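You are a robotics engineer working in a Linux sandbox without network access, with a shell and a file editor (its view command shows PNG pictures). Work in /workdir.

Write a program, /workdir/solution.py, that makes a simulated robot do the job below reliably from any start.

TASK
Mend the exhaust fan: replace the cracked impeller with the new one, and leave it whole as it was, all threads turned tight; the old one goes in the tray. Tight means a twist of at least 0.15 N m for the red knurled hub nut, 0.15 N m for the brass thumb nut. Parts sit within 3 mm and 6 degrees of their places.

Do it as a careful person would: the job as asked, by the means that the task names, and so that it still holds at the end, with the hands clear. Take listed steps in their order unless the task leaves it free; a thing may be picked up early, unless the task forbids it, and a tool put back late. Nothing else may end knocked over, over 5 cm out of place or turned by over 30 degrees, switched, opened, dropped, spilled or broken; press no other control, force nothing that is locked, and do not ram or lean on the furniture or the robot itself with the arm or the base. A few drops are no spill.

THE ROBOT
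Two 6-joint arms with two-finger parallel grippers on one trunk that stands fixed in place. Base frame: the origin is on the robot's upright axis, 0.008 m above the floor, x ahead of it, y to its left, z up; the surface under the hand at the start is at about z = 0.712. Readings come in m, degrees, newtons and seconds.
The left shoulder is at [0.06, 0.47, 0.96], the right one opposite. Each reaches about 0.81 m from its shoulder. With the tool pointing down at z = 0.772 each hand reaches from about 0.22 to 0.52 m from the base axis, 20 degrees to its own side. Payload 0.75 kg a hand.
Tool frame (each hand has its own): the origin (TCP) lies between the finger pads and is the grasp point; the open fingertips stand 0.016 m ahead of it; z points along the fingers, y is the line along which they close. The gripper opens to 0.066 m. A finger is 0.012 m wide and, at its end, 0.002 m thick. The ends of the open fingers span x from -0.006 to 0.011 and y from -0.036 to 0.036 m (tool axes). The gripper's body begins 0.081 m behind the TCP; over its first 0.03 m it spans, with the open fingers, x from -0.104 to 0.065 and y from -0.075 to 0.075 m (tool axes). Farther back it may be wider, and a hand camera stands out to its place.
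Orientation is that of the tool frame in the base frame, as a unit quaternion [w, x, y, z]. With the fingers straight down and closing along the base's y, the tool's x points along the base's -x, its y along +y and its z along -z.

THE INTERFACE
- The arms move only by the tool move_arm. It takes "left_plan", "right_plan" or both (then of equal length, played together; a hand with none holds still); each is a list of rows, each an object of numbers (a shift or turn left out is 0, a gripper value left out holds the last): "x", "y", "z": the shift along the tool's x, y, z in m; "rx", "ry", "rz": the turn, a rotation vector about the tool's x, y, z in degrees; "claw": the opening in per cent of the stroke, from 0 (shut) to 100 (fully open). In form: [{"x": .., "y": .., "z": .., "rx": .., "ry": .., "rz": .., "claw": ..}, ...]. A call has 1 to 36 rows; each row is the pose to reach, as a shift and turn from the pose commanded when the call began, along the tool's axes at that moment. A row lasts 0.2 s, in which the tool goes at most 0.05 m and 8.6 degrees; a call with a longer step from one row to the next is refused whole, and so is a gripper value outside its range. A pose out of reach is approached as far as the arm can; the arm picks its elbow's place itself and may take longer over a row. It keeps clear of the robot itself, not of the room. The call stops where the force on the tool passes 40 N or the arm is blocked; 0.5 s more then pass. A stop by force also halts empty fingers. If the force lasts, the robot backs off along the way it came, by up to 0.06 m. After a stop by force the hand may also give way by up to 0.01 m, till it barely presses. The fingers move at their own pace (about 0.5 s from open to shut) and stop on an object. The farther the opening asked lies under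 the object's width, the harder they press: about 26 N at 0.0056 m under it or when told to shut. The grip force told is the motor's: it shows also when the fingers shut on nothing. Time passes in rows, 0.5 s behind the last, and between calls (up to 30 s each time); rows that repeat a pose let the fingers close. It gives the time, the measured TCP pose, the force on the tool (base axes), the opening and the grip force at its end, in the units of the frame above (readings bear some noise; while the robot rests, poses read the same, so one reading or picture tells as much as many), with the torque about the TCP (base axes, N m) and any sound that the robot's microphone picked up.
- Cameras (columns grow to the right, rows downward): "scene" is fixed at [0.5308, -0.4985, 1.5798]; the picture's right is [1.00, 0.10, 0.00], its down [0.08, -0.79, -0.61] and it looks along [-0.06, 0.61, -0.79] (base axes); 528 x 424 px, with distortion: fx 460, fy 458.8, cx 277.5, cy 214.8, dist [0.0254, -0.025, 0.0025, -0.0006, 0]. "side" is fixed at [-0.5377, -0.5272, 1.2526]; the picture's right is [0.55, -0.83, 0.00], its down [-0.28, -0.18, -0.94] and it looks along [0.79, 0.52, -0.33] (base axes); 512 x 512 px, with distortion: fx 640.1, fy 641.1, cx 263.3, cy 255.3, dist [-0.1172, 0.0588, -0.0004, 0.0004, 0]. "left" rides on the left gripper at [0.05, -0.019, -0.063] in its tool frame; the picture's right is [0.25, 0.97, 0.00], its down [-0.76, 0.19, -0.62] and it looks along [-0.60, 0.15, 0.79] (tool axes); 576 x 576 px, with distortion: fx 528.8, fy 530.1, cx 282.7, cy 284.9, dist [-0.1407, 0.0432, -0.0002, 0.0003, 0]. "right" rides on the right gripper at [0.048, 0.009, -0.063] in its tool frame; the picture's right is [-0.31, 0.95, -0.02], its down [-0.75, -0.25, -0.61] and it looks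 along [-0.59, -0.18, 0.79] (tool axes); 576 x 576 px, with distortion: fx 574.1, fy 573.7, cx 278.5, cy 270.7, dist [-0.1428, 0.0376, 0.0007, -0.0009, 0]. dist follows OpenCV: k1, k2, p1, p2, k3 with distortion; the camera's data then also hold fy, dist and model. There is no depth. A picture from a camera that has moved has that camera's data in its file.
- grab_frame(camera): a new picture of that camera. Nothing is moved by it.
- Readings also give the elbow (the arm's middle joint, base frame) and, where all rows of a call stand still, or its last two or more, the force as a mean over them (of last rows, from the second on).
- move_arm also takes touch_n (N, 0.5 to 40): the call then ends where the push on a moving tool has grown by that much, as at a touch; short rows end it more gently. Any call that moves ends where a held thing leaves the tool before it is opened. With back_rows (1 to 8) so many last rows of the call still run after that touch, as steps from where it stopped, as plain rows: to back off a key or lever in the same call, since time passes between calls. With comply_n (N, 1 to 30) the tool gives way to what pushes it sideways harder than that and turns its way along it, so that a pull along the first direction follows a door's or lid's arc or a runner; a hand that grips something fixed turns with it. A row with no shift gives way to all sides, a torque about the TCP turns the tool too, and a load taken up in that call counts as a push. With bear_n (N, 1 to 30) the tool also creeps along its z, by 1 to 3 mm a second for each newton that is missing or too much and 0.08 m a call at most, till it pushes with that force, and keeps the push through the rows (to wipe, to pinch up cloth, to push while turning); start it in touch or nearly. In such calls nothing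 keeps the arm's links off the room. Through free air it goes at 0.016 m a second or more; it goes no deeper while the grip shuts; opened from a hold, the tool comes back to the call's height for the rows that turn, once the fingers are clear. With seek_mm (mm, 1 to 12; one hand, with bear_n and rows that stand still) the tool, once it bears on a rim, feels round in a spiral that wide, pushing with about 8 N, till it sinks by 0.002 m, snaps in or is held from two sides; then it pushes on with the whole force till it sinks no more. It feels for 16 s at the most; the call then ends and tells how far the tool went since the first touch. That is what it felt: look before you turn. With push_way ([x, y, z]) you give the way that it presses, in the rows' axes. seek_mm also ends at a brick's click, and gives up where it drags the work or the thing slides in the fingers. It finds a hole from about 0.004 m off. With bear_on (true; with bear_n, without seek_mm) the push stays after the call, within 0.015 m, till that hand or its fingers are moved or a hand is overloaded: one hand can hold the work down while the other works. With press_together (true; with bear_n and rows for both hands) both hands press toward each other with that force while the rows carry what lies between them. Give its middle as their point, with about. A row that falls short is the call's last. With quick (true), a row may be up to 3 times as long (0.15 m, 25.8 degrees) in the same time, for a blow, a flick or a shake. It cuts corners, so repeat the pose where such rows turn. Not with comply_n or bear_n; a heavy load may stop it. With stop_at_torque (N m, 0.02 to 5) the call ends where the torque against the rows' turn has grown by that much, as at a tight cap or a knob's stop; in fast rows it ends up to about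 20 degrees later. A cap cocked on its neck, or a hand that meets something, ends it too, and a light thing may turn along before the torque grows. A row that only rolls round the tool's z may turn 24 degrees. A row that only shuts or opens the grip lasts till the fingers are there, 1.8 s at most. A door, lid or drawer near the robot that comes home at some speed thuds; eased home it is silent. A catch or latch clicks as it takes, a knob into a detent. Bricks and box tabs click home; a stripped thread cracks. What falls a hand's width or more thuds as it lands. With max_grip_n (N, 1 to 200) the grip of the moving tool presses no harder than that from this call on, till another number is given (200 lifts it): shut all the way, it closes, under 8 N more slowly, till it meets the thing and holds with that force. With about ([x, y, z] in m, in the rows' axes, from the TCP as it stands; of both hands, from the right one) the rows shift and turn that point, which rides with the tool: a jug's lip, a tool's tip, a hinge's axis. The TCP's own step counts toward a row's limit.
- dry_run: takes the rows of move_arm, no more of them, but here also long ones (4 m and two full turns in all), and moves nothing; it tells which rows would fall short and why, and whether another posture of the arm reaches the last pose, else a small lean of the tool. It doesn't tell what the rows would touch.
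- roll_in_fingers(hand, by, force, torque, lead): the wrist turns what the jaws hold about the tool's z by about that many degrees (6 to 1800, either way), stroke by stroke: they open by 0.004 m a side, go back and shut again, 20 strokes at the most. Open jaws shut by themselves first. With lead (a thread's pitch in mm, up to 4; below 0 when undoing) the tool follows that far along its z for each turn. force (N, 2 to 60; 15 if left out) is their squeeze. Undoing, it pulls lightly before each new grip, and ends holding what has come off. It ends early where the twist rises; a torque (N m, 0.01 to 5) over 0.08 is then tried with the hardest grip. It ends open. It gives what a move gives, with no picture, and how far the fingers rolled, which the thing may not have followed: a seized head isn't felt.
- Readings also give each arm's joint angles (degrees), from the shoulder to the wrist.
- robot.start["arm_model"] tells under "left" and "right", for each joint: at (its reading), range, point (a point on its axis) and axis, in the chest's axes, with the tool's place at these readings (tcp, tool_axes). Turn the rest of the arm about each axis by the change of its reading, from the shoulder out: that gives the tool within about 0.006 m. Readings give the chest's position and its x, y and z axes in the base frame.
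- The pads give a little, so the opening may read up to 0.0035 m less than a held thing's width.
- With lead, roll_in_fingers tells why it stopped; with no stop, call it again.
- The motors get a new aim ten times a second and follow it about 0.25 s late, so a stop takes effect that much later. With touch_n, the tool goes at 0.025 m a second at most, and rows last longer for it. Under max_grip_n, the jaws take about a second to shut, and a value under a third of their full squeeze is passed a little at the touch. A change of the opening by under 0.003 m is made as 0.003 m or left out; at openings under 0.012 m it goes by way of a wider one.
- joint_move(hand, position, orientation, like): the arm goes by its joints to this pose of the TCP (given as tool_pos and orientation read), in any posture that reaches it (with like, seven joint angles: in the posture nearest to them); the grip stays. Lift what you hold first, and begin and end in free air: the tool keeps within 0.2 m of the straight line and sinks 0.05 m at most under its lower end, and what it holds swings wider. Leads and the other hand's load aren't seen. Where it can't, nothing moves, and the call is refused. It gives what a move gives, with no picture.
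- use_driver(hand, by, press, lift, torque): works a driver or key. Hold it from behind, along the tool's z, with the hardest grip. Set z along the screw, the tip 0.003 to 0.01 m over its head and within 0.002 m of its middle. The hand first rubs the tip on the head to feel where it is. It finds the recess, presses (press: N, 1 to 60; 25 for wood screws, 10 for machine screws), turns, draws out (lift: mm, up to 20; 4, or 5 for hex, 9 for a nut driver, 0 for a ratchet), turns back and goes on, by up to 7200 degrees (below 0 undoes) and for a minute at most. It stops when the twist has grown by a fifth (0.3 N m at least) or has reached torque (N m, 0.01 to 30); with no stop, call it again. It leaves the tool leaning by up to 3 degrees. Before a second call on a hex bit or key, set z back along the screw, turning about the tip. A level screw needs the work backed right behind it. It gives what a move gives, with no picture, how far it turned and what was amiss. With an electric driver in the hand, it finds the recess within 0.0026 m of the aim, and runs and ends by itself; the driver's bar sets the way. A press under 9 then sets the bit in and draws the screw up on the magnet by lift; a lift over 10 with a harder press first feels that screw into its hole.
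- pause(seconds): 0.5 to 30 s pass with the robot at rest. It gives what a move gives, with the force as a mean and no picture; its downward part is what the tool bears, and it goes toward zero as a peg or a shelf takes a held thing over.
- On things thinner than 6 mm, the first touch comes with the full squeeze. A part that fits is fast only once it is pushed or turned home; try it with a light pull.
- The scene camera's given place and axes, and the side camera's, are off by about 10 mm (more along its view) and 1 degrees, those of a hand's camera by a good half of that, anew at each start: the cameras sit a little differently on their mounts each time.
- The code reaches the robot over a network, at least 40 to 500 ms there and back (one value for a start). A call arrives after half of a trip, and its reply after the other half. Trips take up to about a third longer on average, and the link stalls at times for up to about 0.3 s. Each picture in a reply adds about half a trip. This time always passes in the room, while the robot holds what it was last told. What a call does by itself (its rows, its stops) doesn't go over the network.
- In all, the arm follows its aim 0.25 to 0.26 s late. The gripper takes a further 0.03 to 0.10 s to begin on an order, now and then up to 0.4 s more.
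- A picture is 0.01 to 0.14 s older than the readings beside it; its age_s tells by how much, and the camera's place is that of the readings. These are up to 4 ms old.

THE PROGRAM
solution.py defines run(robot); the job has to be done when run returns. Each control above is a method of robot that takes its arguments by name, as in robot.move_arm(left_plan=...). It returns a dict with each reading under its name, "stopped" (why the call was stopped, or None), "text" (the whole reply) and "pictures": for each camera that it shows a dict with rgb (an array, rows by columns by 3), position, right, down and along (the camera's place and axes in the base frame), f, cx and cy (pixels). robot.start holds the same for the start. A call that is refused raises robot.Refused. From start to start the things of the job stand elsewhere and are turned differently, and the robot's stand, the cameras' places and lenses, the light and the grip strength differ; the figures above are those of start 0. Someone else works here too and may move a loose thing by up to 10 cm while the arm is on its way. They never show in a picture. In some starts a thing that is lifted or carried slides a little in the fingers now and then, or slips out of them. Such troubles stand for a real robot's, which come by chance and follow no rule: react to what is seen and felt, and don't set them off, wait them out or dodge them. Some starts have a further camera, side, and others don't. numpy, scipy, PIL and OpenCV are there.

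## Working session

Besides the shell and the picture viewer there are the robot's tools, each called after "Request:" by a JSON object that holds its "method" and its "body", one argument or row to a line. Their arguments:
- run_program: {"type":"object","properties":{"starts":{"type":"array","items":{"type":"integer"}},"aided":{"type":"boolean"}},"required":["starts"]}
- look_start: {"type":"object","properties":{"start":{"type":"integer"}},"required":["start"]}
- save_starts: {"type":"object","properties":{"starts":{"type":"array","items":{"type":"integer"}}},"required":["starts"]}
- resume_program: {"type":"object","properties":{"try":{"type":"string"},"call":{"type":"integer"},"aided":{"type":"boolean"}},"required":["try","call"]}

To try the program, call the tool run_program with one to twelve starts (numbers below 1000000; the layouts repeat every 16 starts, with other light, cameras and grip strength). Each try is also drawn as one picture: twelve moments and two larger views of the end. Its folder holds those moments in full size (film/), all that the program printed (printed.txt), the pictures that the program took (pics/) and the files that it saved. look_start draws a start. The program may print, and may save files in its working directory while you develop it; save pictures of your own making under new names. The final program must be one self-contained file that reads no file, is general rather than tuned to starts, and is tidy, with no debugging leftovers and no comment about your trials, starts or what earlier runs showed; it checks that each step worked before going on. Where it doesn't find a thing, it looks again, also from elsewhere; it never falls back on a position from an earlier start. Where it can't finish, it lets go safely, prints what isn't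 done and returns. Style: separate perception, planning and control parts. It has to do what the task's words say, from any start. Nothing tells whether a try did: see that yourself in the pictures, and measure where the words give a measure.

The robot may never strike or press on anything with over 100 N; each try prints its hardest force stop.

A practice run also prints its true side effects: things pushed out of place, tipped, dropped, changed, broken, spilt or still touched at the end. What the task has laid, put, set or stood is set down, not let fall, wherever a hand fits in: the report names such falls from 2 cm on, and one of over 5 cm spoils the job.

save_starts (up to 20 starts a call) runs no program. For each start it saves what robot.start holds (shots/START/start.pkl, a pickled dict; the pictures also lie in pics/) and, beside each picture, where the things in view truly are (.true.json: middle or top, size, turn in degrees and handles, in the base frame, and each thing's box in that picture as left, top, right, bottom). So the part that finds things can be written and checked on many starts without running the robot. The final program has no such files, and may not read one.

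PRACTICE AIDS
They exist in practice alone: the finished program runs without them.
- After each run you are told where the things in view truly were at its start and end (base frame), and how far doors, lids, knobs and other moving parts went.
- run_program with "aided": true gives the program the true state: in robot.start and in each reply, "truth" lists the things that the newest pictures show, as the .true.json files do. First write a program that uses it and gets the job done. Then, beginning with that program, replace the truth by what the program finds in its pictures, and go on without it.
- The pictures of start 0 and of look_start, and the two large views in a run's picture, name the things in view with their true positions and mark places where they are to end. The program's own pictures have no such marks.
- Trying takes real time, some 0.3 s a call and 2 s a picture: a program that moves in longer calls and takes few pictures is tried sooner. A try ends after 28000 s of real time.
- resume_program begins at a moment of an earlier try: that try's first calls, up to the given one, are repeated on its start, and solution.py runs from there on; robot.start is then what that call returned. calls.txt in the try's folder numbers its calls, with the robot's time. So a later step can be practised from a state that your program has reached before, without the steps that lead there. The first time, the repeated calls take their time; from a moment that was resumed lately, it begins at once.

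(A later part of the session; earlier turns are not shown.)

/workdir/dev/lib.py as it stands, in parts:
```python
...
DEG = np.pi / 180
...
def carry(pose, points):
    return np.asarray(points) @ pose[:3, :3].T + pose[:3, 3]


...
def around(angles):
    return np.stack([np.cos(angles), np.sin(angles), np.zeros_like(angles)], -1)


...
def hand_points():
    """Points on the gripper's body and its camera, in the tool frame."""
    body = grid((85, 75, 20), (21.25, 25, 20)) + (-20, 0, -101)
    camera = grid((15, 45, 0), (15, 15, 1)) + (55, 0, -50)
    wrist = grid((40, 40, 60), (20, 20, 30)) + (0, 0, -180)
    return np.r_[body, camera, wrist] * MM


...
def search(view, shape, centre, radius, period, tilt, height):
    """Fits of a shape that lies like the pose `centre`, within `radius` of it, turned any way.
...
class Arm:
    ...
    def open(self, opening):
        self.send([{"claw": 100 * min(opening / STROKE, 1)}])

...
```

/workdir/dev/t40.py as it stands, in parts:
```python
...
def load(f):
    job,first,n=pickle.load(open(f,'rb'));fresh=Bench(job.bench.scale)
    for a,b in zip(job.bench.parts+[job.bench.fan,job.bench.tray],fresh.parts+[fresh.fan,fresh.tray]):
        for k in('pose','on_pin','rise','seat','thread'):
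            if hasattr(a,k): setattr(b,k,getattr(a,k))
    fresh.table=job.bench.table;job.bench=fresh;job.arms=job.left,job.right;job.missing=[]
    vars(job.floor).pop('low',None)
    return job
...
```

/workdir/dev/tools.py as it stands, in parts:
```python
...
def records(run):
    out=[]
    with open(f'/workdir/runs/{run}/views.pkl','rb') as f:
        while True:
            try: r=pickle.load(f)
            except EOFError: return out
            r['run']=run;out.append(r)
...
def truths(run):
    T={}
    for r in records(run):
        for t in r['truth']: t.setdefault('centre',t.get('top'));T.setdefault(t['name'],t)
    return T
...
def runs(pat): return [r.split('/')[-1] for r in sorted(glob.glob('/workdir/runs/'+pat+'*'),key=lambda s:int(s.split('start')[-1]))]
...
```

Request:
{"method": "run_program", "body": {
  "starts": [200,201,202,203,204,205,206,207,208,209,210,211]
}}

```text
start 200: the program ran to its end; ended at 1464 s after 826 calls; force stops 0; side effects: none; picture: runs/042_start200/film.png
truly, at the start (base frame, m): new impeller middle [0.361, -0.174, 0.738], turned 69.0 degrees; brass collar middle [0.419, 0.171, 0.787], turned -72.0 degrees; wire guard middle [0.419, 0.171, 0.805], turned -27.0 degrees; red knurled hub nut middle [0.419, 0.171, 0.8], turned -72.0 degrees; brass thumb nut middle [0.337, 0.213, 0.793], turned -72.0 degrees; brass thumb nut middle [0.502, 0.128, 0.793], turned -72.0 degrees; cracked impeller middle [0.42, 0.168, 0.768], turned -72.0 degrees; fan scrap top [0.378, -0.039, 0.728], turned -89.0 degrees; green exhaust fan middle [0.419, 0.171, 0.763], turned -72.0 degrees; tray middle [0.378, -0.039, 0.734], turned -89.0 degrees; batten holder middle [0.56, -0.142, 0.747], turned -90.0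 degrees; see-through carrier bag middle [0.584, -0.195, 0.783]
truly, at the end (base frame, m): new impeller middle [0.41, 0.183, 0.768], turned 72.0 degrees; brass collar middle [0.409, 0.18, 0.787], turned -37.0 degrees; wire guard middle [0.41, 0.18, 0.805], turned -27.0 degrees; red knurled hub nut middle [0.409, 0.18, 0.8], turned -131.0 degrees; brass thumb nut middle [0.326, 0.221, 0.793], turned -11.0 degrees; brass thumb nut middle [0.492, 0.139, 0.793], turned -138.0 degrees; cracked impeller middle [0.376, -0.04, 0.742], turned -115.0 degrees; fan scrap top [0.378, -0.039, 0.728], turned -89.0 degrees; lead's lamp holder middle [0.575, -0.412, 0.742], turned 123.0 degrees; lamp holder push bar middle [0.576, -0.415, 0.741], slid to -0.003 (shut -0.003, open 0.003); green exhaust fan middle [0.409, 0.18, 0.763], turned -72.0 degrees; screw box middle [0.566, -0.282, 0.741], turned -85.0 degrees; holder box middle [0.62, -0.521, 0.757], turned -90.0 degrees; batten holder middle [0.558, -0.211, 0.747], turned -90.0 degrees; see-through carrier bag middle [0.584, -0.195, 0.783]
truly, parts that move: lamp holder push bar slides from -3 (shut) to 3 (open) mm: -3 at the start, -3 to -3 on the way, -3 at the end
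Setback: the collar is not where it was.
The hub nut is tightened with 0.29 N m.
The far thumb nut is tightened with 0.31 N m.
The near thumb nut is tightened with 0.32 N m.
The fan is mended.

start 201: the program ran to its end; ended at 1612 s after 788 calls; force stops 0; side effects: none; picture: runs/042_start201/film.png
truly, at the start (base frame, m): new impeller middle [0.308, -0.063, 0.736], turned -103.0 degrees; brass collar middle [0.386, 0.152, 0.786], turned -102.0 degrees; wire guard middle [0.386, 0.152, 0.804], turned -57.0 degrees; red knurled hub nut middle [0.386, 0.152, 0.8], turned -102.0 degrees; brass thumb nut middle [0.335, 0.232, 0.792], turned -102.0 degrees; brass thumb nut middle [0.438, 0.072, 0.792], turned -102.0 degrees; cracked impeller middle [0.386, 0.149, 0.767], turned -102.0 degrees; fan scrap top [0.253, -0.24, 0.726], turned -118.0 degrees; green exhaust fan middle [0.386, 0.152, 0.761], turned -102.0 degrees; exhaust fan leaflet middle [0.679, 0.16, 0.855], turned -104.0 degrees; tray middle [0.253, -0.24, 0.731], turned -118.0 degrees; wide yellow tape roll middle [0.496, -0.152, 0.754], turned -103.0 degrees; see-through carrier bag middle [0.451, -0.263, 0.778]; batten holder middle [0.44, -0.207, 0.743], turned -103.0 degrees; batten holder middle [0.422, -0.273, 0.743], turned -103.0 degrees; ceiling rose middle [0.514, -0.269, 0.778], turned -103.0 degrees
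truly, at the end (base frame, m): new impeller middle [0.372, 0.162, 0.767], turned -106.0 degrees; brass collar middle [0.373, 0.165, 0.786], turned -114.0 degrees; wire guard middle [0.373, 0.165, 0.804], turned -57.0 degrees; red knurled hub nut middle [0.373, 0.166, 0.8], turned -172.0 degrees; brass thumb nut middle [0.321, 0.246, 0.792], turned -27.0 degrees; brass thumb nut middle [0.425, 0.086, 0.792], turned 79.0 degrees; cracked impeller middle [0.254, -0.24, 0.74], turned -104.0 degrees; fan scrap top [0.253, -0.24, 0.726], turned -118.0 degrees; lead's lamp holder middle [0.375, -0.465, 0.739], turned 131.0 degrees; lamp holder push bar middle [0.377, -0.468, 0.739], slid to -0.003 (shut -0.003, open 0.003); screw box middle [0.415, -0.344, 0.739], turned -97.0 degrees; holder box middle [0.414, -0.589, 0.754], turned -103.0 degrees; see-through carrier bag middle [0.451, -0.263, 0.778]; green lead middle [0.561, -0.478, 0.776]; batten holder middle [0.422, -0.273, 0.743], turned -103.0 degrees; drill bit box middle [0.533, -0.458, 0.746], turned -103.0 degrees
truly, parts that move: lamp holder push bar slides from -3 (shut) to 3 (open) mm: -3 at the start, -3 to -3 on the way, -3 at the end
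The hub nut is tightened with 0.31 N m.
The far thumb nut is tightened with 0.32 N m.
The near thumb nut is tightened with 0.28 N m.
The fan is mended.

start 202: the program ran to its end; ended at 1407 s after 780 calls; force stops 0; side effects: none; picture: runs/042_start202/film.png
truly, at the start (base frame, m): new impeller middle [0.277, -0.03, 0.745], turned -116.0 degrees; brass collar middle [0.389, 0.168, 0.796], turned -98.0 degrees; wire guard middle [0.389, 0.168, 0.815], turned -53.0 degrees; red knurled hub nut middle [0.389, 0.168, 0.81], turned -98.0 degrees; brass thumb nut middle [0.329, 0.246, 0.802], turned -98.0 degrees; brass thumb nut middle [0.449, 0.089, 0.802], turned -98.0 degrees; cracked impeller middle [0.389, 0.165, 0.776], turned -98.0 degrees; fan scrap top [0.264, -0.193, 0.734], turned -97.0 degrees; wide yellow tape roll middle [0.512, -0.113, 0.76], turned -102.0 degrees; batten holder middle [0.456, -0.17, 0.75], turned -101.0 degrees; see-through carrier bag middle [0.469, -0.227, 0.788]; tray middle [0.264, -0.193, 0.739], turned -97.0 degrees; green exhaust fan middle [0.389, 0.168, 0.77], turned -98.0 degrees; batten holder middle [0.44, -0.238, 0.75], turned -101.0 degrees; ceiling rose middle [0.532, -0.23, 0.786], turned -101.0 degrees; ceiling rose middle [0.562, -0.166, 0.746], turned -101.0 degrees
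truly, at the end (base frame, m): new impeller middle [0.384, 0.166, 0.776], turned -98.0 degrees; brass collar middle [0.385, 0.169, 0.796], turned -169.0 degrees; wire guard middle [0.385, 0.168, 0.815], turned -52.0 degrees; red knurled hub nut middle [0.384, 0.169, 0.81], turned 108.0 degrees; brass thumb nut middle [0.323, 0.247, 0.802], turned 129.0 degrees; brass thumb nut middle [0.445, 0.091, 0.802], turned -96.0 degrees; cracked impeller middle [0.263, -0.195, 0.748], turned -105.0 degrees; fan scrap top [0.264, -0.193, 0.734], turned -97.0 degrees; lead's lamp holder middle [0.466, -0.412, 0.747], turned 92.0 degrees; lamp holder push bar middle [0.465, -0.415, 0.746], slid to -0.003 (shut -0.003, open 0.003); holder box middle [0.441, -0.554, 0.761], turned -101.0 degrees; screw box middle [0.434, -0.309, 0.747], turned -96.0 degrees; green lead middle [0.585, -0.43, 0.784]; drill bit box middle [0.556, -0.419, 0.754], turned -101.0 degrees; see-through carrier bag middle [0.469, -0.227, 0.788]; batten holder middle [0.44, -0.238, 0.75], turned -101.0 degrees
truly, parts that move: lamp holder push bar slides from -3 (shut) to 3 (open) mm: -3 at the start, -3 to -3 on the way, -3 at the end
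Setback: the collar is not where it was.
The hub nut is tightened with 0.36 N m.
The far thumb nut is tightened with 0.28 N m.
The near thumb nut is tightened with 0.29 N m.
The fan is mended.

start 203: the program ran to its end; ended at 1352 s after 778 calls; force stops 0; side effects: none; picture: runs/042_start203/film.png
truly, at the start (base frame, m): new impeller middle [0.341, 0.049, 0.728], turned 114.0 degrees; brass collar middle [0.397, 0.227, 0.778], turned -92.0 degrees; wire guard middle [0.397, 0.227, 0.797], turned -47.0 degrees; red knurled hub nut middle [0.397, 0.227, 0.792], turned -92.0 degrees; brass thumb nut middle [0.331, 0.298, 0.784], turned -92.0 degrees; brass thumb nut middle [0.463, 0.156, 0.784], turned -92.0 degrees; cracked impeller middle [0.397, 0.224, 0.758], turned -92.0 degrees; fan scrap top [0.354, -0.128, 0.717], turned -108.0 degrees; tray middle [0.354, -0.128, 0.723], turned -108.0 degrees; green exhaust fan middle [0.397, 0.227, 0.753], turned -92.0 degrees; batten holder middle [0.545, -0.106, 0.735], turned -90.0 degrees; wide yellow tape roll middle [0.589, -0.039, 0.744], turned -90.0 degrees; see-through carrier bag middle [0.569, -0.159, 0.771]; batten holder middle [0.543, -0.175, 0.735], turned -90.0 degrees; ceiling rose middle [0.632, -0.15, 0.767], turned -90.0 degrees; screw box middle [0.551, -0.246, 0.731], turned -85.0 degrees
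truly, at the end (base frame, m): new impeller middle [0.383, 0.238, 0.758], turned 125.0 degrees; brass collar middle [0.385, 0.236, 0.778], turned -103.0 degrees; wire guard middle [0.385, 0.236, 0.797], turned -47.0 degrees; red knurled hub nut middle [0.385, 0.236, 0.792], turned -6.0 degrees; brass thumb nut middle [0.318, 0.306, 0.784], turned 87.0 degrees; brass thumb nut middle [0.451, 0.165, 0.784], turned -104.0 degrees; cracked impeller middle [0.353, -0.133, 0.731], turned -100.0 degrees; fan scrap top [0.354, -0.128, 0.717], turned -108.0 degrees; green exhaust fan middle [0.385, 0.236, 0.753], turned -92.0 degrees; lead's lamp holder middle [0.568, -0.386, 0.73], turned 133.0 degrees; lamp holder push bar middle [0.57, -0.389, 0.73], slid to -0.003 (shut -0.003, open 0.003); holder box middle [0.605, -0.485, 0.749], turned -90.0 degrees; screw box middle [0.551, -0.246, 0.731], turned -85.0 degrees; fan plate box middle [0.628, -0.607, 0.769], turned -40.0 degrees; tray middle [0.354, -0.128, 0.723], turned -108.0 degrees; batten holder middle [0.543, -0.175, 0.735], turned -90.0 degrees
truly, parts that move: lamp holder push bar slides from -3 (shut) to 3 (open) mm: -3 at the start, -3 to -3 on the way, -3 at the end
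The hub nut is tightened with 0.28 N m.
The far thumb nut is tightened with 0.28 N m.
The near thumb nut is tightened with 0.30 N m.
The fan is mended.

start 204: the program ran to its end; ended at 1416 s after 790 calls; force stops 0; side effects: none; picture: runs/042_start204/film.png
truly, at the start (base frame, m): new impeller middle [0.35, 0.071, 0.727], turned 52.0 degrees; brass collar middle [0.389, 0.25, 0.776], turned -82.0 degrees; wire guard middle [0.389, 0.25, 0.795], turned -37.0 degrees; red knurled hub nut middle [0.389, 0.25, 0.79], turned -82.0 degrees; brass thumb nut middle [0.312, 0.308, 0.782], turned -82.0 degrees; brass thumb nut middle [0.466, 0.192, 0.782], turned -82.0 degrees; cracked impeller middle [0.389, 0.247, 0.757], turned -82.0 degrees; fan scrap top [0.377, -0.1, 0.716], turned -104.0 degrees; tray middle [0.377, -0.1, 0.722], turned -104.0 degrees; green exhaust fan middle [0.389, 0.25, 0.751], turned -82.0 degrees; batten holder middle [0.549, -0.048, 0.733], turned -88.0 degrees; wide yellow tape roll middle [0.59, 0.021, 0.743], turned -88.0 degrees; see-through carrier bag middle [0.576, -0.1, 0.771]; batten holder middle [0.55, -0.117, 0.733], turned -88.0 degrees; exhaust fan leaflet middle [0.711, 0.334, 0.845], turned -103.0 degrees; screw box middle [0.561, -0.188, 0.731], turned -83.0 degrees
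truly, at the end (base frame, m): new impeller middle [0.386, 0.254, 0.757], turned 61.0 degrees; brass collar middle [0.385, 0.252, 0.776], turned -84.0 degrees; wire guard middle [0.385, 0.251, 0.795], turned -37.0 degrees; red knurled hub nut middle [0.385, 0.252, 0.791], turned -171.0 degrees; brass thumb nut middle [0.308, 0.309, 0.782], turned 158.0 degrees; brass thumb nut middle [0.461, 0.194, 0.782], turned -48.0 degrees; cracked impeller middle [0.38, -0.106, 0.73], turned -119.0 degrees; fan scrap top [0.377, -0.1, 0.716], turned -104.0 degrees; green exhaust fan middle [0.385, 0.252, 0.751], turned -82.0 degrees; lead's lamp holder middle [0.54, -0.334, 0.729], turned 138.0 degrees; lamp holder push bar middle [0.542, -0.336, 0.729], slid to -0.003 (shut -0.003, open 0.003); holder box middle [0.626, -0.424, 0.744], turned -88.0 degrees; fan plate box middle [0.651, -0.549, 0.768], turned -41.0 degrees; exhaust fan leaflet middle [0.712, 0.334, 0.845], turned -103.0 degrees; screw box middle [0.561, -0.188, 0.731], turned -83.0 degrees; white cable coil middle [0.652, -0.551, 0.733], turned -89.0 degrees
truly, parts that move: lamp holder push bar slides from -3 (shut) to 3 (open) mm: -3 at the start, -3 to -3 on the way, -3 at the end
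The hub nut is tightened with 0.30 N m.
The far thumb nut is tightened with 0.30 N m.
The near thumb nut is tightened with 0.30 N m.
The fan is mended.

start 205: the program ran to its end; ended at 1405 s after 792 calls; force stops 0; side effects: none; picture: runs/042_start205/film.png
truly, at the start (base frame, m): new impeller middle [0.414, 0.111, 0.731], turned -83.0 degrees; brass collar middle [0.457, 0.3, 0.78], turned -73.0 degrees; wire guard middle [0.457, 0.3, 0.798], turned -28.0 degrees; red knurled hub nut middle [0.457, 0.3, 0.794], turned -73.0 degrees; brass thumb nut middle [0.373, 0.344, 0.786], turned -73.0 degrees; brass thumb nut middle [0.54, 0.255, 0.786], turned -73.0 degrees; cracked impeller middle [0.458, 0.297, 0.761], turned -73.0 degrees; fan scrap top [0.441, -0.054, 0.721], turned -85.0 degrees; tray middle [0.441, -0.054, 0.727], turned -85.0 degrees; green exhaust fan middle [0.457, 0.3, 0.755], turned -73.0 degrees; batten holder middle [0.616, -0.011, 0.737], turned -84.0 degrees; see-through carrier bag middle [0.644, -0.062, 0.775]; batten holder middle [0.621, -0.08, 0.737], turned -84.0 degrees; wide yellow tape roll middle [0.652, 0.061, 0.747], turned -84.0 degrees; exhaust fan leaflet middle [0.712, 0.463, 0.849], turned -85.0 degrees
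truly, at the end (base frame, m): new impeller middle [0.441, 0.301, 0.761], turned -74.0 degrees; brass collar middle [0.44, 0.304, 0.78], turned -75.0 degrees; wire guard middle [0.441, 0.304, 0.798], turned -28.0 degrees; red knurled hub nut middle [0.44, 0.304, 0.794], turned 29.0 degrees; brass thumb nut middle [0.356, 0.349, 0.786], turned -133.0 degrees; brass thumb nut middle [0.524, 0.26, 0.786], turned -36.0 degrees; cracked impeller middle [0.442, -0.056, 0.735], turned -47.0 degrees; fan scrap top [0.441, -0.054, 0.721], turned -85.0 degrees; green exhaust fan middle [0.44, 0.304, 0.755], turned -73.0 degrees; exhaust fan leaflet middle [0.712, 0.463, 0.849], turned -85.0 degrees
The hub nut is tightened with 0.29 N m.
The far thumb nut is tightened with 0.29 N m.
The near thumb nut is tightened with 0.33 N m.
The fan is mended.

start 206: the program ran to its end; ended at 1407 s after 786 calls; force stops 0; side effects: none; picture: runs/042_start206/film.png
truly, at the start (base frame, m): new impeller middle [0.457, -0.009, 0.734], turned -110.0 degrees; brass collar middle [0.5, 0.154, 0.783], turned -119.0 degrees; wire guard middle [0.5, 0.154, 0.801], turned -74.0 degrees; red knurled hub nut middle [0.5, 0.154, 0.797], turned -119.0 degrees; brass thumb nut middle [0.474, 0.244, 0.789], turned -119.0 degrees; brass thumb nut middle [0.527, 0.063, 0.789], turned -119.0 degrees; cracked impeller middle [0.499, 0.151, 0.764], turned -119.0 degrees; fan scrap top [0.336, -0.172, 0.723], turned -104.0 degrees; tray middle [0.336, -0.172, 0.729], turned -104.0 degrees; green exhaust fan middle [0.5, 0.154, 0.758], turned -119.0 degrees; batten holder middle [0.552, -0.201, 0.742], turned -102.0 degrees; wide yellow tape roll middle [0.609, -0.145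, 0.749], turned -103.0 degrees; see-through carrier bag middle [0.564, -0.258, 0.778]; batten holder middle [0.535, -0.268, 0.742], turned -102.0 degrees; ceiling rose middle [0.627, -0.263, 0.772], turned -102.0 degrees; screw box middle [0.528, -0.339, 0.737], turned -97.0 degrees
truly, at the end (base frame, m): new impeller middle [0.495, 0.153, 0.764], turned -120.0 degrees; brass collar middle [0.497, 0.156, 0.783], turned -116.0 degrees; wire guard middle [0.496, 0.156, 0.801], turned -74.0 degrees; red knurled hub nut middle [0.497, 0.156, 0.797], turned 55.0 degrees; brass thumb nut middle [0.47, 0.247, 0.789], turned 20.0 degrees; brass thumb nut middle [0.523, 0.065, 0.789], turned -160.0 degrees; cracked impeller middle [0.335, -0.184, 0.738], turned -110.0 degrees; fan scrap top [0.336, -0.172, 0.723], turned -104.0 degrees; lead's lamp holder middle [0.476, -0.477, 0.737], turned 108.0 degrees; lamp holder push bar middle [0.477, -0.48, 0.736], slid to -0.003 (shut -0.003, open 0.003); screw box middle [0.528, -0.339, 0.737], turned -97.0 degrees; holder box middle [0.529, -0.584, 0.754], turned -102.0 degrees; batten holder middle [0.535, -0.268, 0.742], turned -102.0 degrees; tray middle [0.336, -0.172, 0.729], turned -104.0 degrees; see-through carrier bag middle [0.564, -0.258, 0.778]; ceiling rose middle [0.627, -0.263, 0.772], turned -102.0 degrees
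truly, parts that move: lamp holder push bar slides from -3 (shut) to 3 (open) mm: -3 at the start, -3 to -3 on the way, -3 at the end
The hub nut is tightened with 0.29 N m.
Setback: stopped in row 6 (left hand): the held thing left the tool; the commanded pose is now the measured one.
The far thumb nut is tightened with 0.32 N m.
The near thumb nut is tightened with 0.28 N m.
The fan is mended.

start 207: the program ran to its end; ended at 1596 s after 829 calls; force stops 0; side effects: none; picture: runs/042_start207/film.png
truly, at the start (base frame, m): new impeller middle [0.278, -0.241, 0.738], turned -153.0 degrees; brass collar middle [0.438, 0.153, 0.789], turned -91.0 degrees; wire guard middle [0.438, 0.153, 0.808], turned -46.0 degrees; red knurled hub nut middle [0.438, 0.153, 0.803], turned -91.0 degrees; brass thumb nut middle [0.37, 0.223, 0.795], turned -91.0 degrees; brass thumb nut middle [0.506, 0.084, 0.795], turned -91.0 degrees; cracked impeller middle [0.438, 0.15, 0.769], turned -91.0 degrees; fan scrap top [0.382, -0.05, 0.728], turned -81.0 degrees; tray middle [0.382, -0.05, 0.733], turned -81.0 degrees; green exhaust fan middle [0.438, 0.153, 0.764], turned -91.0 degrees; see-through carrier bag middle [0.525, -0.272, 0.781]; batten holder middle [0.513, -0.216, 0.745], turned -102.0 degrees; wide yellow tape roll middle [0.569, -0.158, 0.754], turned -102.0 degrees; batten holder middle [0.497, -0.283, 0.745], turned -102.0 degrees; ceiling rose middle [0.589, -0.276, 0.776], turned -102.0 degrees; screw box middle [0.491, -0.354, 0.741], turned -97.0 degrees
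truly, at the end (base frame, m): new impeller middle [0.433, 0.151, 0.769], turned -92.0 degrees; brass collar middle [0.433, 0.154, 0.789], turned -94.0 degrees; wire guard middle [0.434, 0.153, 0.808], turned -46.0 degrees; red knurled hub nut middle [0.433, 0.154, 0.803], turned -137.0 degrees; brass thumb nut middle [0.366, 0.224, 0.795], turned 44.0 degrees; brass thumb nut middle [0.5, 0.084, 0.795], turned -174.0 degrees; cracked impeller middle [0.382, -0.056, 0.742], turned -124.0 degrees; fan scrap top [0.382, -0.05, 0.728], turned -81.0 degrees; lead's lamp holder middle [0.46, -0.453, 0.741], turned 140.0 degrees; lamp holder push bar middle [0.462, -0.456, 0.74], slid to -0.003 (shut -0.003, open 0.003); screw box middle [0.491, -0.354, 0.741], turned -97.0 degrees; holder box middle [0.496, -0.599, 0.759], turned -102.0 degrees; batten holder middle [0.497, -0.283, 0.745], turned -102.0 degrees; see-through carrier bag middle [0.525, -0.272, 0.781]; ceiling rose middle [0.589, -0.276, 0.776], turned -102.0 degrees; drill bit box middle [0.612, -0.465, 0.748], turned -102.0 degrees
truly, parts that move: lamp holder push bar slides from -3 (shut) to 3 (open) mm: -3 at the start, -3 to -3 on the way, -3 at the end
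The hub nut is tightened with 0.31 N m.
The far thumb nut is tightened with 0.29 N m.
The near thumb nut is tightened with 0.30 N m.
The fan is mended.

start 208: the program ran to its end; ended at 1527 s after 888 calls; force stops 0; side effects: none; picture: runs/042_start208/film.png
truly, at the start (base frame, m): new impeller middle [0.441, 0.078, 0.727], turned 40.0 degrees; brass collar middle [0.526, 0.205, 0.778], turned -118.0 degrees; wire guard middle [0.526, 0.205, 0.798], turned -73.0 degrees; red knurled hub nut middle [0.526, 0.205, 0.793], turned -118.0 degrees; brass thumb nut middle [0.496, 0.299, 0.785], turned -118.0 degrees; brass thumb nut middle [0.556, 0.11, 0.785], turned -118.0 degrees; cracked impeller middle [0.525, 0.202, 0.759], turned -118.0 degrees; fan scrap top [0.387, -0.118, 0.716], turned -81.0 degrees; tray middle [0.387, -0.118, 0.722], turned -81.0 degrees; green exhaust fan middle [0.526, 0.205, 0.753], turned -118.0 degrees; see-through carrier bag middle [0.59, -0.179, 0.77]; batten holder middle [0.579, -0.121, 0.733], turned -103.0 degrees; batten holder middle [0.562, -0.188, 0.733], turned -103.0 degrees
truly, at the end (base frame, m): new impeller middle [0.526, 0.207, 0.759], turned 24.0 degrees; wire guard middle [0.523, 0.205, 0.798], turned -72.0 degrees; red knurled hub nut middle [0.522, 0.205, 0.793], turned -116.0 degrees; brass thumb nut middle [0.491, 0.299, 0.785], turned 21.0 degrees; brass thumb nut middle [0.553, 0.112, 0.785], turned -112.0 degrees; cracked impeller middle [0.386, -0.123, 0.731], turned -105.0 degrees; fan scrap top [0.387, -0.118, 0.716], turned -81.0 degrees; lead's lamp holder middle [0.511, -0.362, 0.729], turned 114.0 degrees; lamp holder push bar middle [0.511, -0.365,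 0.729], slid to -0.003 (shut -0.003, open 0.003); holder box middle [0.555, -0.504, 0.746], turned -103.0 degrees; fan plate box middle [0.551, -0.628, 0.769], turned -52.0 degrees; screw box middle [0.555, -0.259, 0.731], turned -97.0 degrees; white cable coil middle [0.548, -0.631, 0.734], turned -102.0 degrees; green exhaust fan middle [0.522, 0.205, 0.753], turned -117.0 degrees; white carrier bag middle [0.65, -0.59, 0.777]; tray middle [0.387, -0.118, 0.722], turned -81.0 degrees
truly, parts that move: lamp holder push bar slides from -3 (shut) to 3 (open) mm: -3 at the start, -3 to -3 on the way, -3 at the end
Setback: stopped in row 9 (left hand): the held thing left the tool; the commanded pose is now the measured one.
Setback: the new impeller is not where it was.
Setback: stopped in row 7 (left hand): the held thing left the tool; the commanded pose is now the measured one.
The hub nut is tightened with 0.30 N m.
Setback: stopped in row 7 (left hand): the held thing left the tool; the commanded pose is now the measured one.
The far thumb nut is tightened with 0.29 N m.
Setback: stopped in row 6 (left hand): the held thing left the tool; the commanded pose is now the measured one.
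The near thumb nut is tightened with 0.30 N m.
The fan is mended.

start 209: the program ran to its end; ended at 1574 s after 807 calls; force stops 0; side effects: none; picture: runs/042_start209/film.png
truly, at the start (base frame, m): new impeller middle [0.438, 0.075, 0.736], turned 19.0 degrees; brass collar middle [0.44, 0.273, 0.787], turned -83.0 degrees; wire guard middle [0.44, 0.273, 0.807], turned -38.0 degrees; red knurled hub nut middle [0.44, 0.273, 0.802], turned -83.0 degrees; brass thumb nut middle [0.362, 0.334, 0.794], turned -83.0 degrees; brass thumb nut middle [0.517, 0.212, 0.794], turned -83.0 degrees; cracked impeller middle [0.44, 0.27, 0.768], turned -83.0 degrees; fan scrap top [0.447, -0.086, 0.726], turned -102.0 degrees; green exhaust fan middle [0.44, 0.273, 0.762], turned -83.0 degrees; tray middle [0.447, -0.086, 0.732], turned -102.0 degrees
truly, at the end (base frame, m): new impeller middle [0.429, 0.282, 0.768], turned 62.0 degrees; brass collar middle [0.427, 0.279, 0.787], turned -95.0 degrees; wire guard middle [0.426, 0.279, 0.807], turned -36.0 degrees; red knurled hub nut middle [0.427, 0.279, 0.802], turned 70.0 degrees; brass thumb nut middle [0.347, 0.337, 0.794], turned 43.0 degrees; brass thumb nut middle [0.507, 0.222, 0.794], turned -161.0 degrees; cracked impeller middle [0.446, -0.083, 0.74], turned 179.0 degrees; fan scrap top [0.447, -0.086, 0.726], turned -102.0 degrees; green exhaust fan middle [0.427, 0.279, 0.762], turned -81.0 degrees; lead's lamp holder middle [0.641, -0.298, 0.739], turned 121.0 degrees; lamp holder push bar middle [0.642, -0.301, 0.738], slid to -0.003 (shut -0.003, open 0.003)
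truly, parts that move: lamp holder push bar slides from -3 (shut) to 3 (open) mm: -3 at the start, -3 to -3 on the way, -3 at the end
Setback: the cracked impeller is not where it was.
The hub nut is tightened with 0.32 N m.
Setback: the far thumb nut sits askew in the fingers.
The far thumb nut is tightened with 0.31 N m.
The near thumb nut is tightened with 0.34 N m.
The fan is mended.

start 210: the program ran to its end; ended at 1628 s after 874 calls; force stops 0; side effects: none; picture: runs/042_start210/film.png
truly, at the start (base frame, m): new impeller middle [0.456, 0.018, 0.74], turned 78.0 degrees; brass collar middle [0.518, 0.178, 0.789], turned -106.0 degrees; wire guard middle [0.518, 0.178, 0.808], turned -61.0 degrees; red knurled hub nut middle [0.518, 0.178, 0.803], turned -106.0 degrees; brass thumb nut middle [0.471, 0.261, 0.795], turned -106.0 degrees; brass thumb nut middle [0.564, 0.096, 0.795], turned -106.0 degrees; cracked impeller middle [0.517, 0.175, 0.77], turned -106.0 degrees; fan scrap top [0.426, -0.207, 0.73], turned -99.0 degrees; tray middle [0.426, -0.207, 0.736], turned -99.0 degrees; batten holder middle [0.613, -0.173, 0.746], turned -95.0 degrees; see-through carrier bag middle [0.632, -0.229, 0.785]; green exhaust fan middle [0.518, 0.178, 0.765], turned -106.0 degrees; wide yellow tape roll middle [0.664, -0.11, 0.757], turned -95.0 degrees; batten holder middle [0.605, -0.242, 0.746], turned -95.0 degrees; screw box middle [0.607, -0.313, 0.744], turned -90.0 degrees; ceiling rose middle [0.695, -0.225, 0.78], turned -95.0 degrees
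truly, at the end (base frame, m): new impeller middle [0.513, 0.18, 0.77], turned 111.0 degrees; brass collar middle [0.515, 0.178, 0.789], turned -103.0 degrees; wire guard middle [0.515, 0.178, 0.808], turned -60.0 degrees; red knurled hub nut middle [0.515, 0.178, 0.803], turned -113.0 degrees; brass thumb nut middle [0.467, 0.26, 0.795], turned -6.0 degrees; brass thumb nut middle [0.562, 0.096, 0.795], turned 172.0 degrees; cracked impeller middle [0.425, -0.207, 0.744], turned -124.0 degrees; fan scrap top [0.426, -0.207, 0.73], turned -99.0 degrees; tray middle [0.426, -0.207, 0.736], turned -99.0 degrees; lead's lamp holder middle [0.61, -0.453, 0.743], turned 119.0 degrees; lamp holder push bar middle [0.611, -0.456, 0.742], slid to -0.003 (shut -0.003, open 0.003); screw box middle [0.607, -0.313, 0.744], turned -90.0 degrees; green exhaust fan middle [0.515, 0.178, 0.765], turned -105.0 degrees; holder box middle [0.637, -0.556, 0.758], turned -95.0 degrees; batten holder middle [0.605, -0.242, 0.746], turned -95.0 degrees; see-through carrier bag middle [0.632, -0.229, 0.785]
truly, parts that move: lamp holder push bar slides from -3 (shut) to 3 (open) mm: -3 at the start, -3 to -3 on the way, -3 at the end
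Setback: the new impeller is not where it was.
The hub nut is tightened with 0.31 N m.
The far thumb nut is tightened with 0.34 N m.
The near thumb nut is tightened with 0.29 N m.
The fan is mended.

start 211: the program ran to its end; ended at 1450 s after 816 calls; force stops 0; side effects: none; picture: runs/042_start211/film.png
truly, at the start (base frame, m): new impeller middle [0.344, 0.008, 0.732], turned -30.0 degrees; brass collar middle [0.454, 0.201, 0.782], turned -100.0 degrees; wire guard middle [0.454, 0.201, 0.801], turned -55.0 degrees; red knurled hub nut middle [0.454, 0.201, 0.796], turned -100.0 degrees; brass thumb nut middle [0.398, 0.28, 0.788], turned -100.0 degrees; brass thumb nut middle [0.51, 0.122, 0.788], turned -100.0 degrees; cracked impeller middle [0.454, 0.198, 0.763], turned -100.0 degrees; fan scrap top [0.34, -0.151, 0.721], turned -89.0 degrees; tray middle [0.34, -0.151, 0.727], turned -89.0 degrees; green exhaust fan middle [0.454, 0.201, 0.757], turned -100.0 degrees; batten holder middle [0.533, -0.163, 0.738], turned -101.0 degrees; see-through carrier bag middle [0.545, -0.22, 0.775]; wide yellow tape roll middle [0.589, -0.104, 0.746], turned -101.0 degrees; batten holder middle [0.518, -0.23, 0.738], turned -101.0 degrees; ceiling rose middle [0.609, -0.223, 0.772], turned -101.0 degrees; screw box middle [0.513, -0.302, 0.734], turned -95.0 degrees
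truly, at the end (base frame, m): new impeller middle [0.445, 0.21, 0.763], turned -26.0 degrees; brass collar middle [0.442, 0.211, 0.782], turned -101.0 degrees; wire guard middle [0.442, 0.211, 0.801], turned -53.0 degrees; red knurled hub nut middle [0.442, 0.212, 0.796], turned 7.0 degrees; brass thumb nut middle [0.383, 0.289, 0.788], turned 173.0 degrees; brass thumb nut middle [0.5, 0.134, 0.788], turned -79.0 degrees; cracked impeller middle [0.339, -0.151, 0.736], turned -112.0 degrees; fan scrap top [0.34, -0.151, 0.721], turned -89.0 degrees; lead's lamp holder middle [0.486, -0.443, 0.734], turned 125.0 degrees; lamp holder push bar middle [0.487, -0.446, 0.734], slid to -0.003 (shut -0.003, open 0.003); holder box middle [0.522, -0.545, 0.751], turned -99.0 degrees; screw box middle [0.513, -0.302, 0.734], turned -95.0 degrees; green exhaust fan middle [0.442, 0.212, 0.757], turned -98.0 degrees; batten holder middle [0.518, -0.23, 0.738], turned -101.0 degrees; fan plate box middle [0.519, -0.67, 0.774], turned -52.0 degrees; see-through carrier bag middle [0.545, -0.22, 0.775]
truly, parts that move: lamp holder push bar slides from -3 (shut) to 3 (open) mm: -3 at the start, -3 to -3 on the way, -3 at the end
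Setback: stopped in row 5 (left hand): the held thing left the tool; the commanded pose is now the measured one.
The hub nut is tightened with 0.33 N m.
The far thumb nut is tightened with 0.34 N m.
The near thumb nut is tightened with 0.31 N m.
The fan is mended.
```

View /workdir/runs/042_start208/film.png

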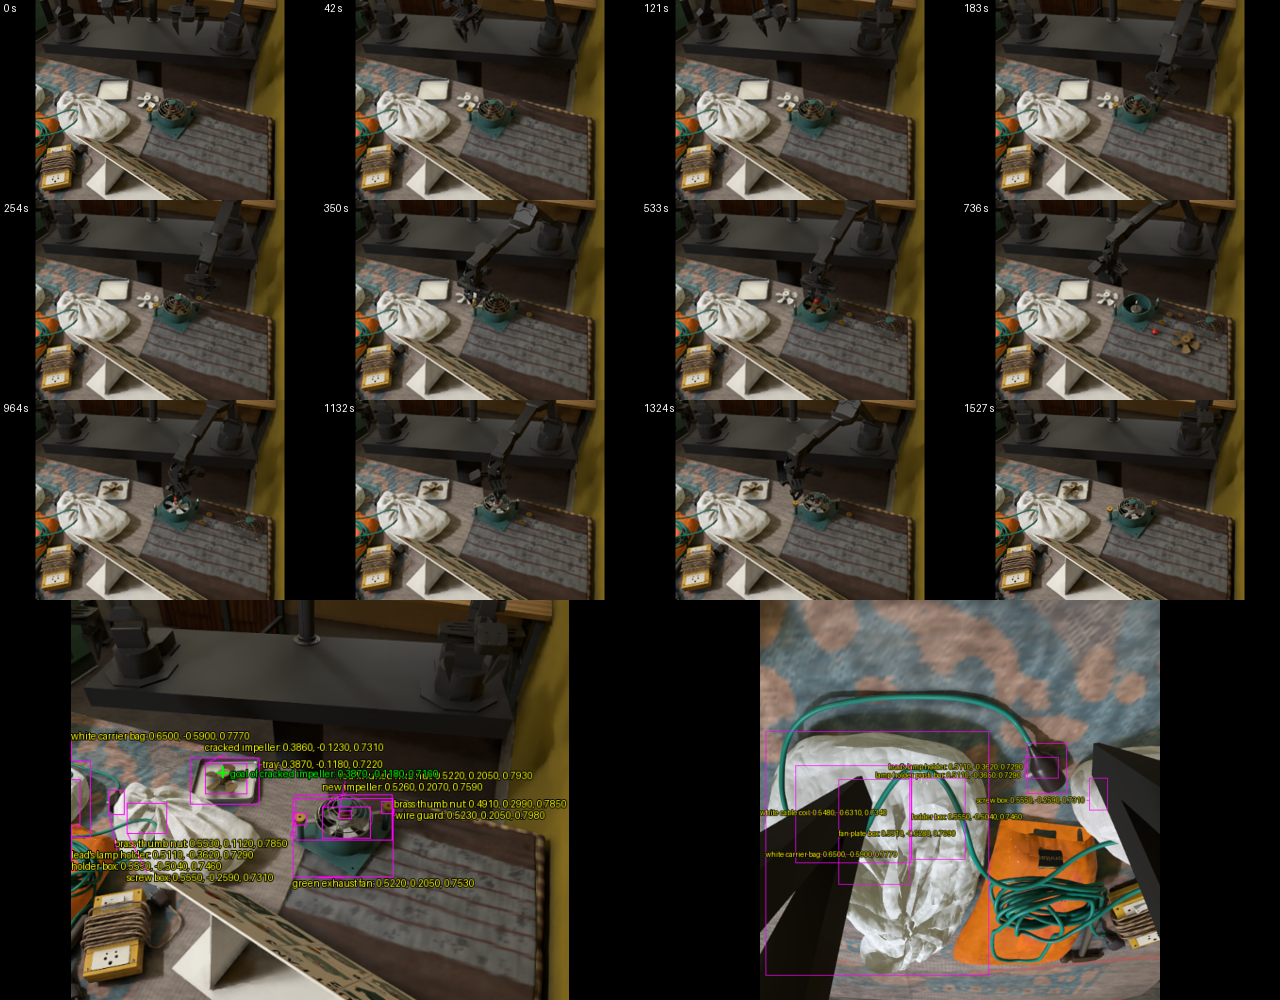

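```bash
cd /workdir/dev && cat > t64.py <<'E'
from tools import *
import re
seen=set()
H=hand_points()
for run in runs('041')+runs('039'):
    L=int(run.split('start')[1])%16
    fr=[abs(float(m[1])) for l in open(f'../runs/{run}/calls.log') if "'rz'" in l and (m:=re.search(r"Tz (\S+) w 3[5-9]",l)) and re.search(r"'rz': [^,]*?3\d\d",l)]
    if L in seen: continue
    seen.add(L)
    job=pickle.load(open(sorted(glob.glob(f'../runs/{run}/state_*'),key=lambda s:int(s.split('_')[-2]))[0],'rb'))[0]
    T=truths(run);b=T.get('wide yellow tape roll');a=(b['yaw']+180)*DEG;n=around(np.array(a))
    P=job.floor.points[job.floor.table>0];edge=np.percentile(P@n,99.7)
    R=[r for r in records(run) if r['side']=='left'];d=[((carry(r['pose'],H)@n).max(),r['n']) for r in R]
    s=max(x for x in d if x[1]<75);w=max(x for x in d if x[1]>=75)
    print('L%2d yaw %4d edge %3d edge-tape %3d bench corners %3d %3d | survey gap %3d work gap %3d @%d | friction %.3f max %.2f'%(L,b['yaw']+90,edge*1000,(edge-np.array(b['centre'])@n)*1000,(edge-n@(.17,.57,0))*1000,(edge-n@(-.2,.57,0))*1000,(edge-s[0])*1000,(edge-w[0])*1000,w[1],np.median(fr),max(fr)))
E
python t64.py | sort
```

```text
L 0 yaw  -13 edge 764 edge-tape 684 bench corners 170 253 | survey gap 129 work gap -12 @550 | friction 0.020 max 0.07
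L 1 yaw    6 edge 649 edge-tape 673 bench corners 100  62 | survey gap 130 work gap  27 @211 | friction 0.020 max 0.06
L 2 yaw   -5 edge 662 edge-tape 714 bench corners  80 112 | survey gap  68 work gap  -7 @250 | friction 0.020 max 0.07
L 3 yaw  -11 edge 721 edge-tape 711 bench corners 129 200 | survey gap  96 work gap  -9 @564 | friction 0.020 max 0.05
L 4 yaw   -8 edge 726 edge-tape 692 bench corners 138 189 | survey gap 114 work gap -16 @571 | friction 0.020 max 0.04
L 5 yaw    0 edge 769 edge-tape 782 bench corners 199 199 | survey gap 206 work gap 127 @594 | friction 0.020 max 0.06
L 6 yaw    2 edge 733 edge-tape 694 bench corners 170 157 | survey gap 184 work gap  21 @532 | friction 0.020 max 0.07
L 7 yaw   -7 edge 700 edge-tape 736 bench corners 113 159 | survey gap  95 work gap  80 @555 | friction 0.020 max 0.06
L 8 yaw    0 edge 616 edge-tape 690 bench corners  46  46 | survey gap  53 work gap   6 @553 | friction 0.020 max 0.07
L 9 yaw  -13 edge 707 edge-tape 743 bench corners 114 197 | survey gap  72 work gap  60 @567 | friction 0.020 max 0.07
L10 yaw  -12 edge 694 edge-tape 698 bench corners 101 178 | survey gap  63 work gap  35 @222 | friction 0.020 max 0.09
L11 yaw    0 edge 661 edge-tape 700 bench corners  91  91 | survey gap  99 work gap  54 @527 | friction 0.020 max 0.07
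L12 yaw    2 edge 783 edge-tape 782 bench corners 219 206 | survey gap 233 work gap  97 @387 | friction 0.020 max 0.07
L13 yaw    6 edge 664 edge-tape 672 bench corners 115  77 | survey gap 145 work gap  13 @556 | friction 0.020 max 0.05
L14 yaw  -13 edge 697 edge-tape 701 bench corners 103 187 | survey gap  62 work gap -15 @568 | friction 0.010 max 0.05
L15 yaw  -12 edge 681 edge-tape 717 bench corners  88 165 | survey gap  49 work gap  35 @585 | friction 0.010 max 0.05
```

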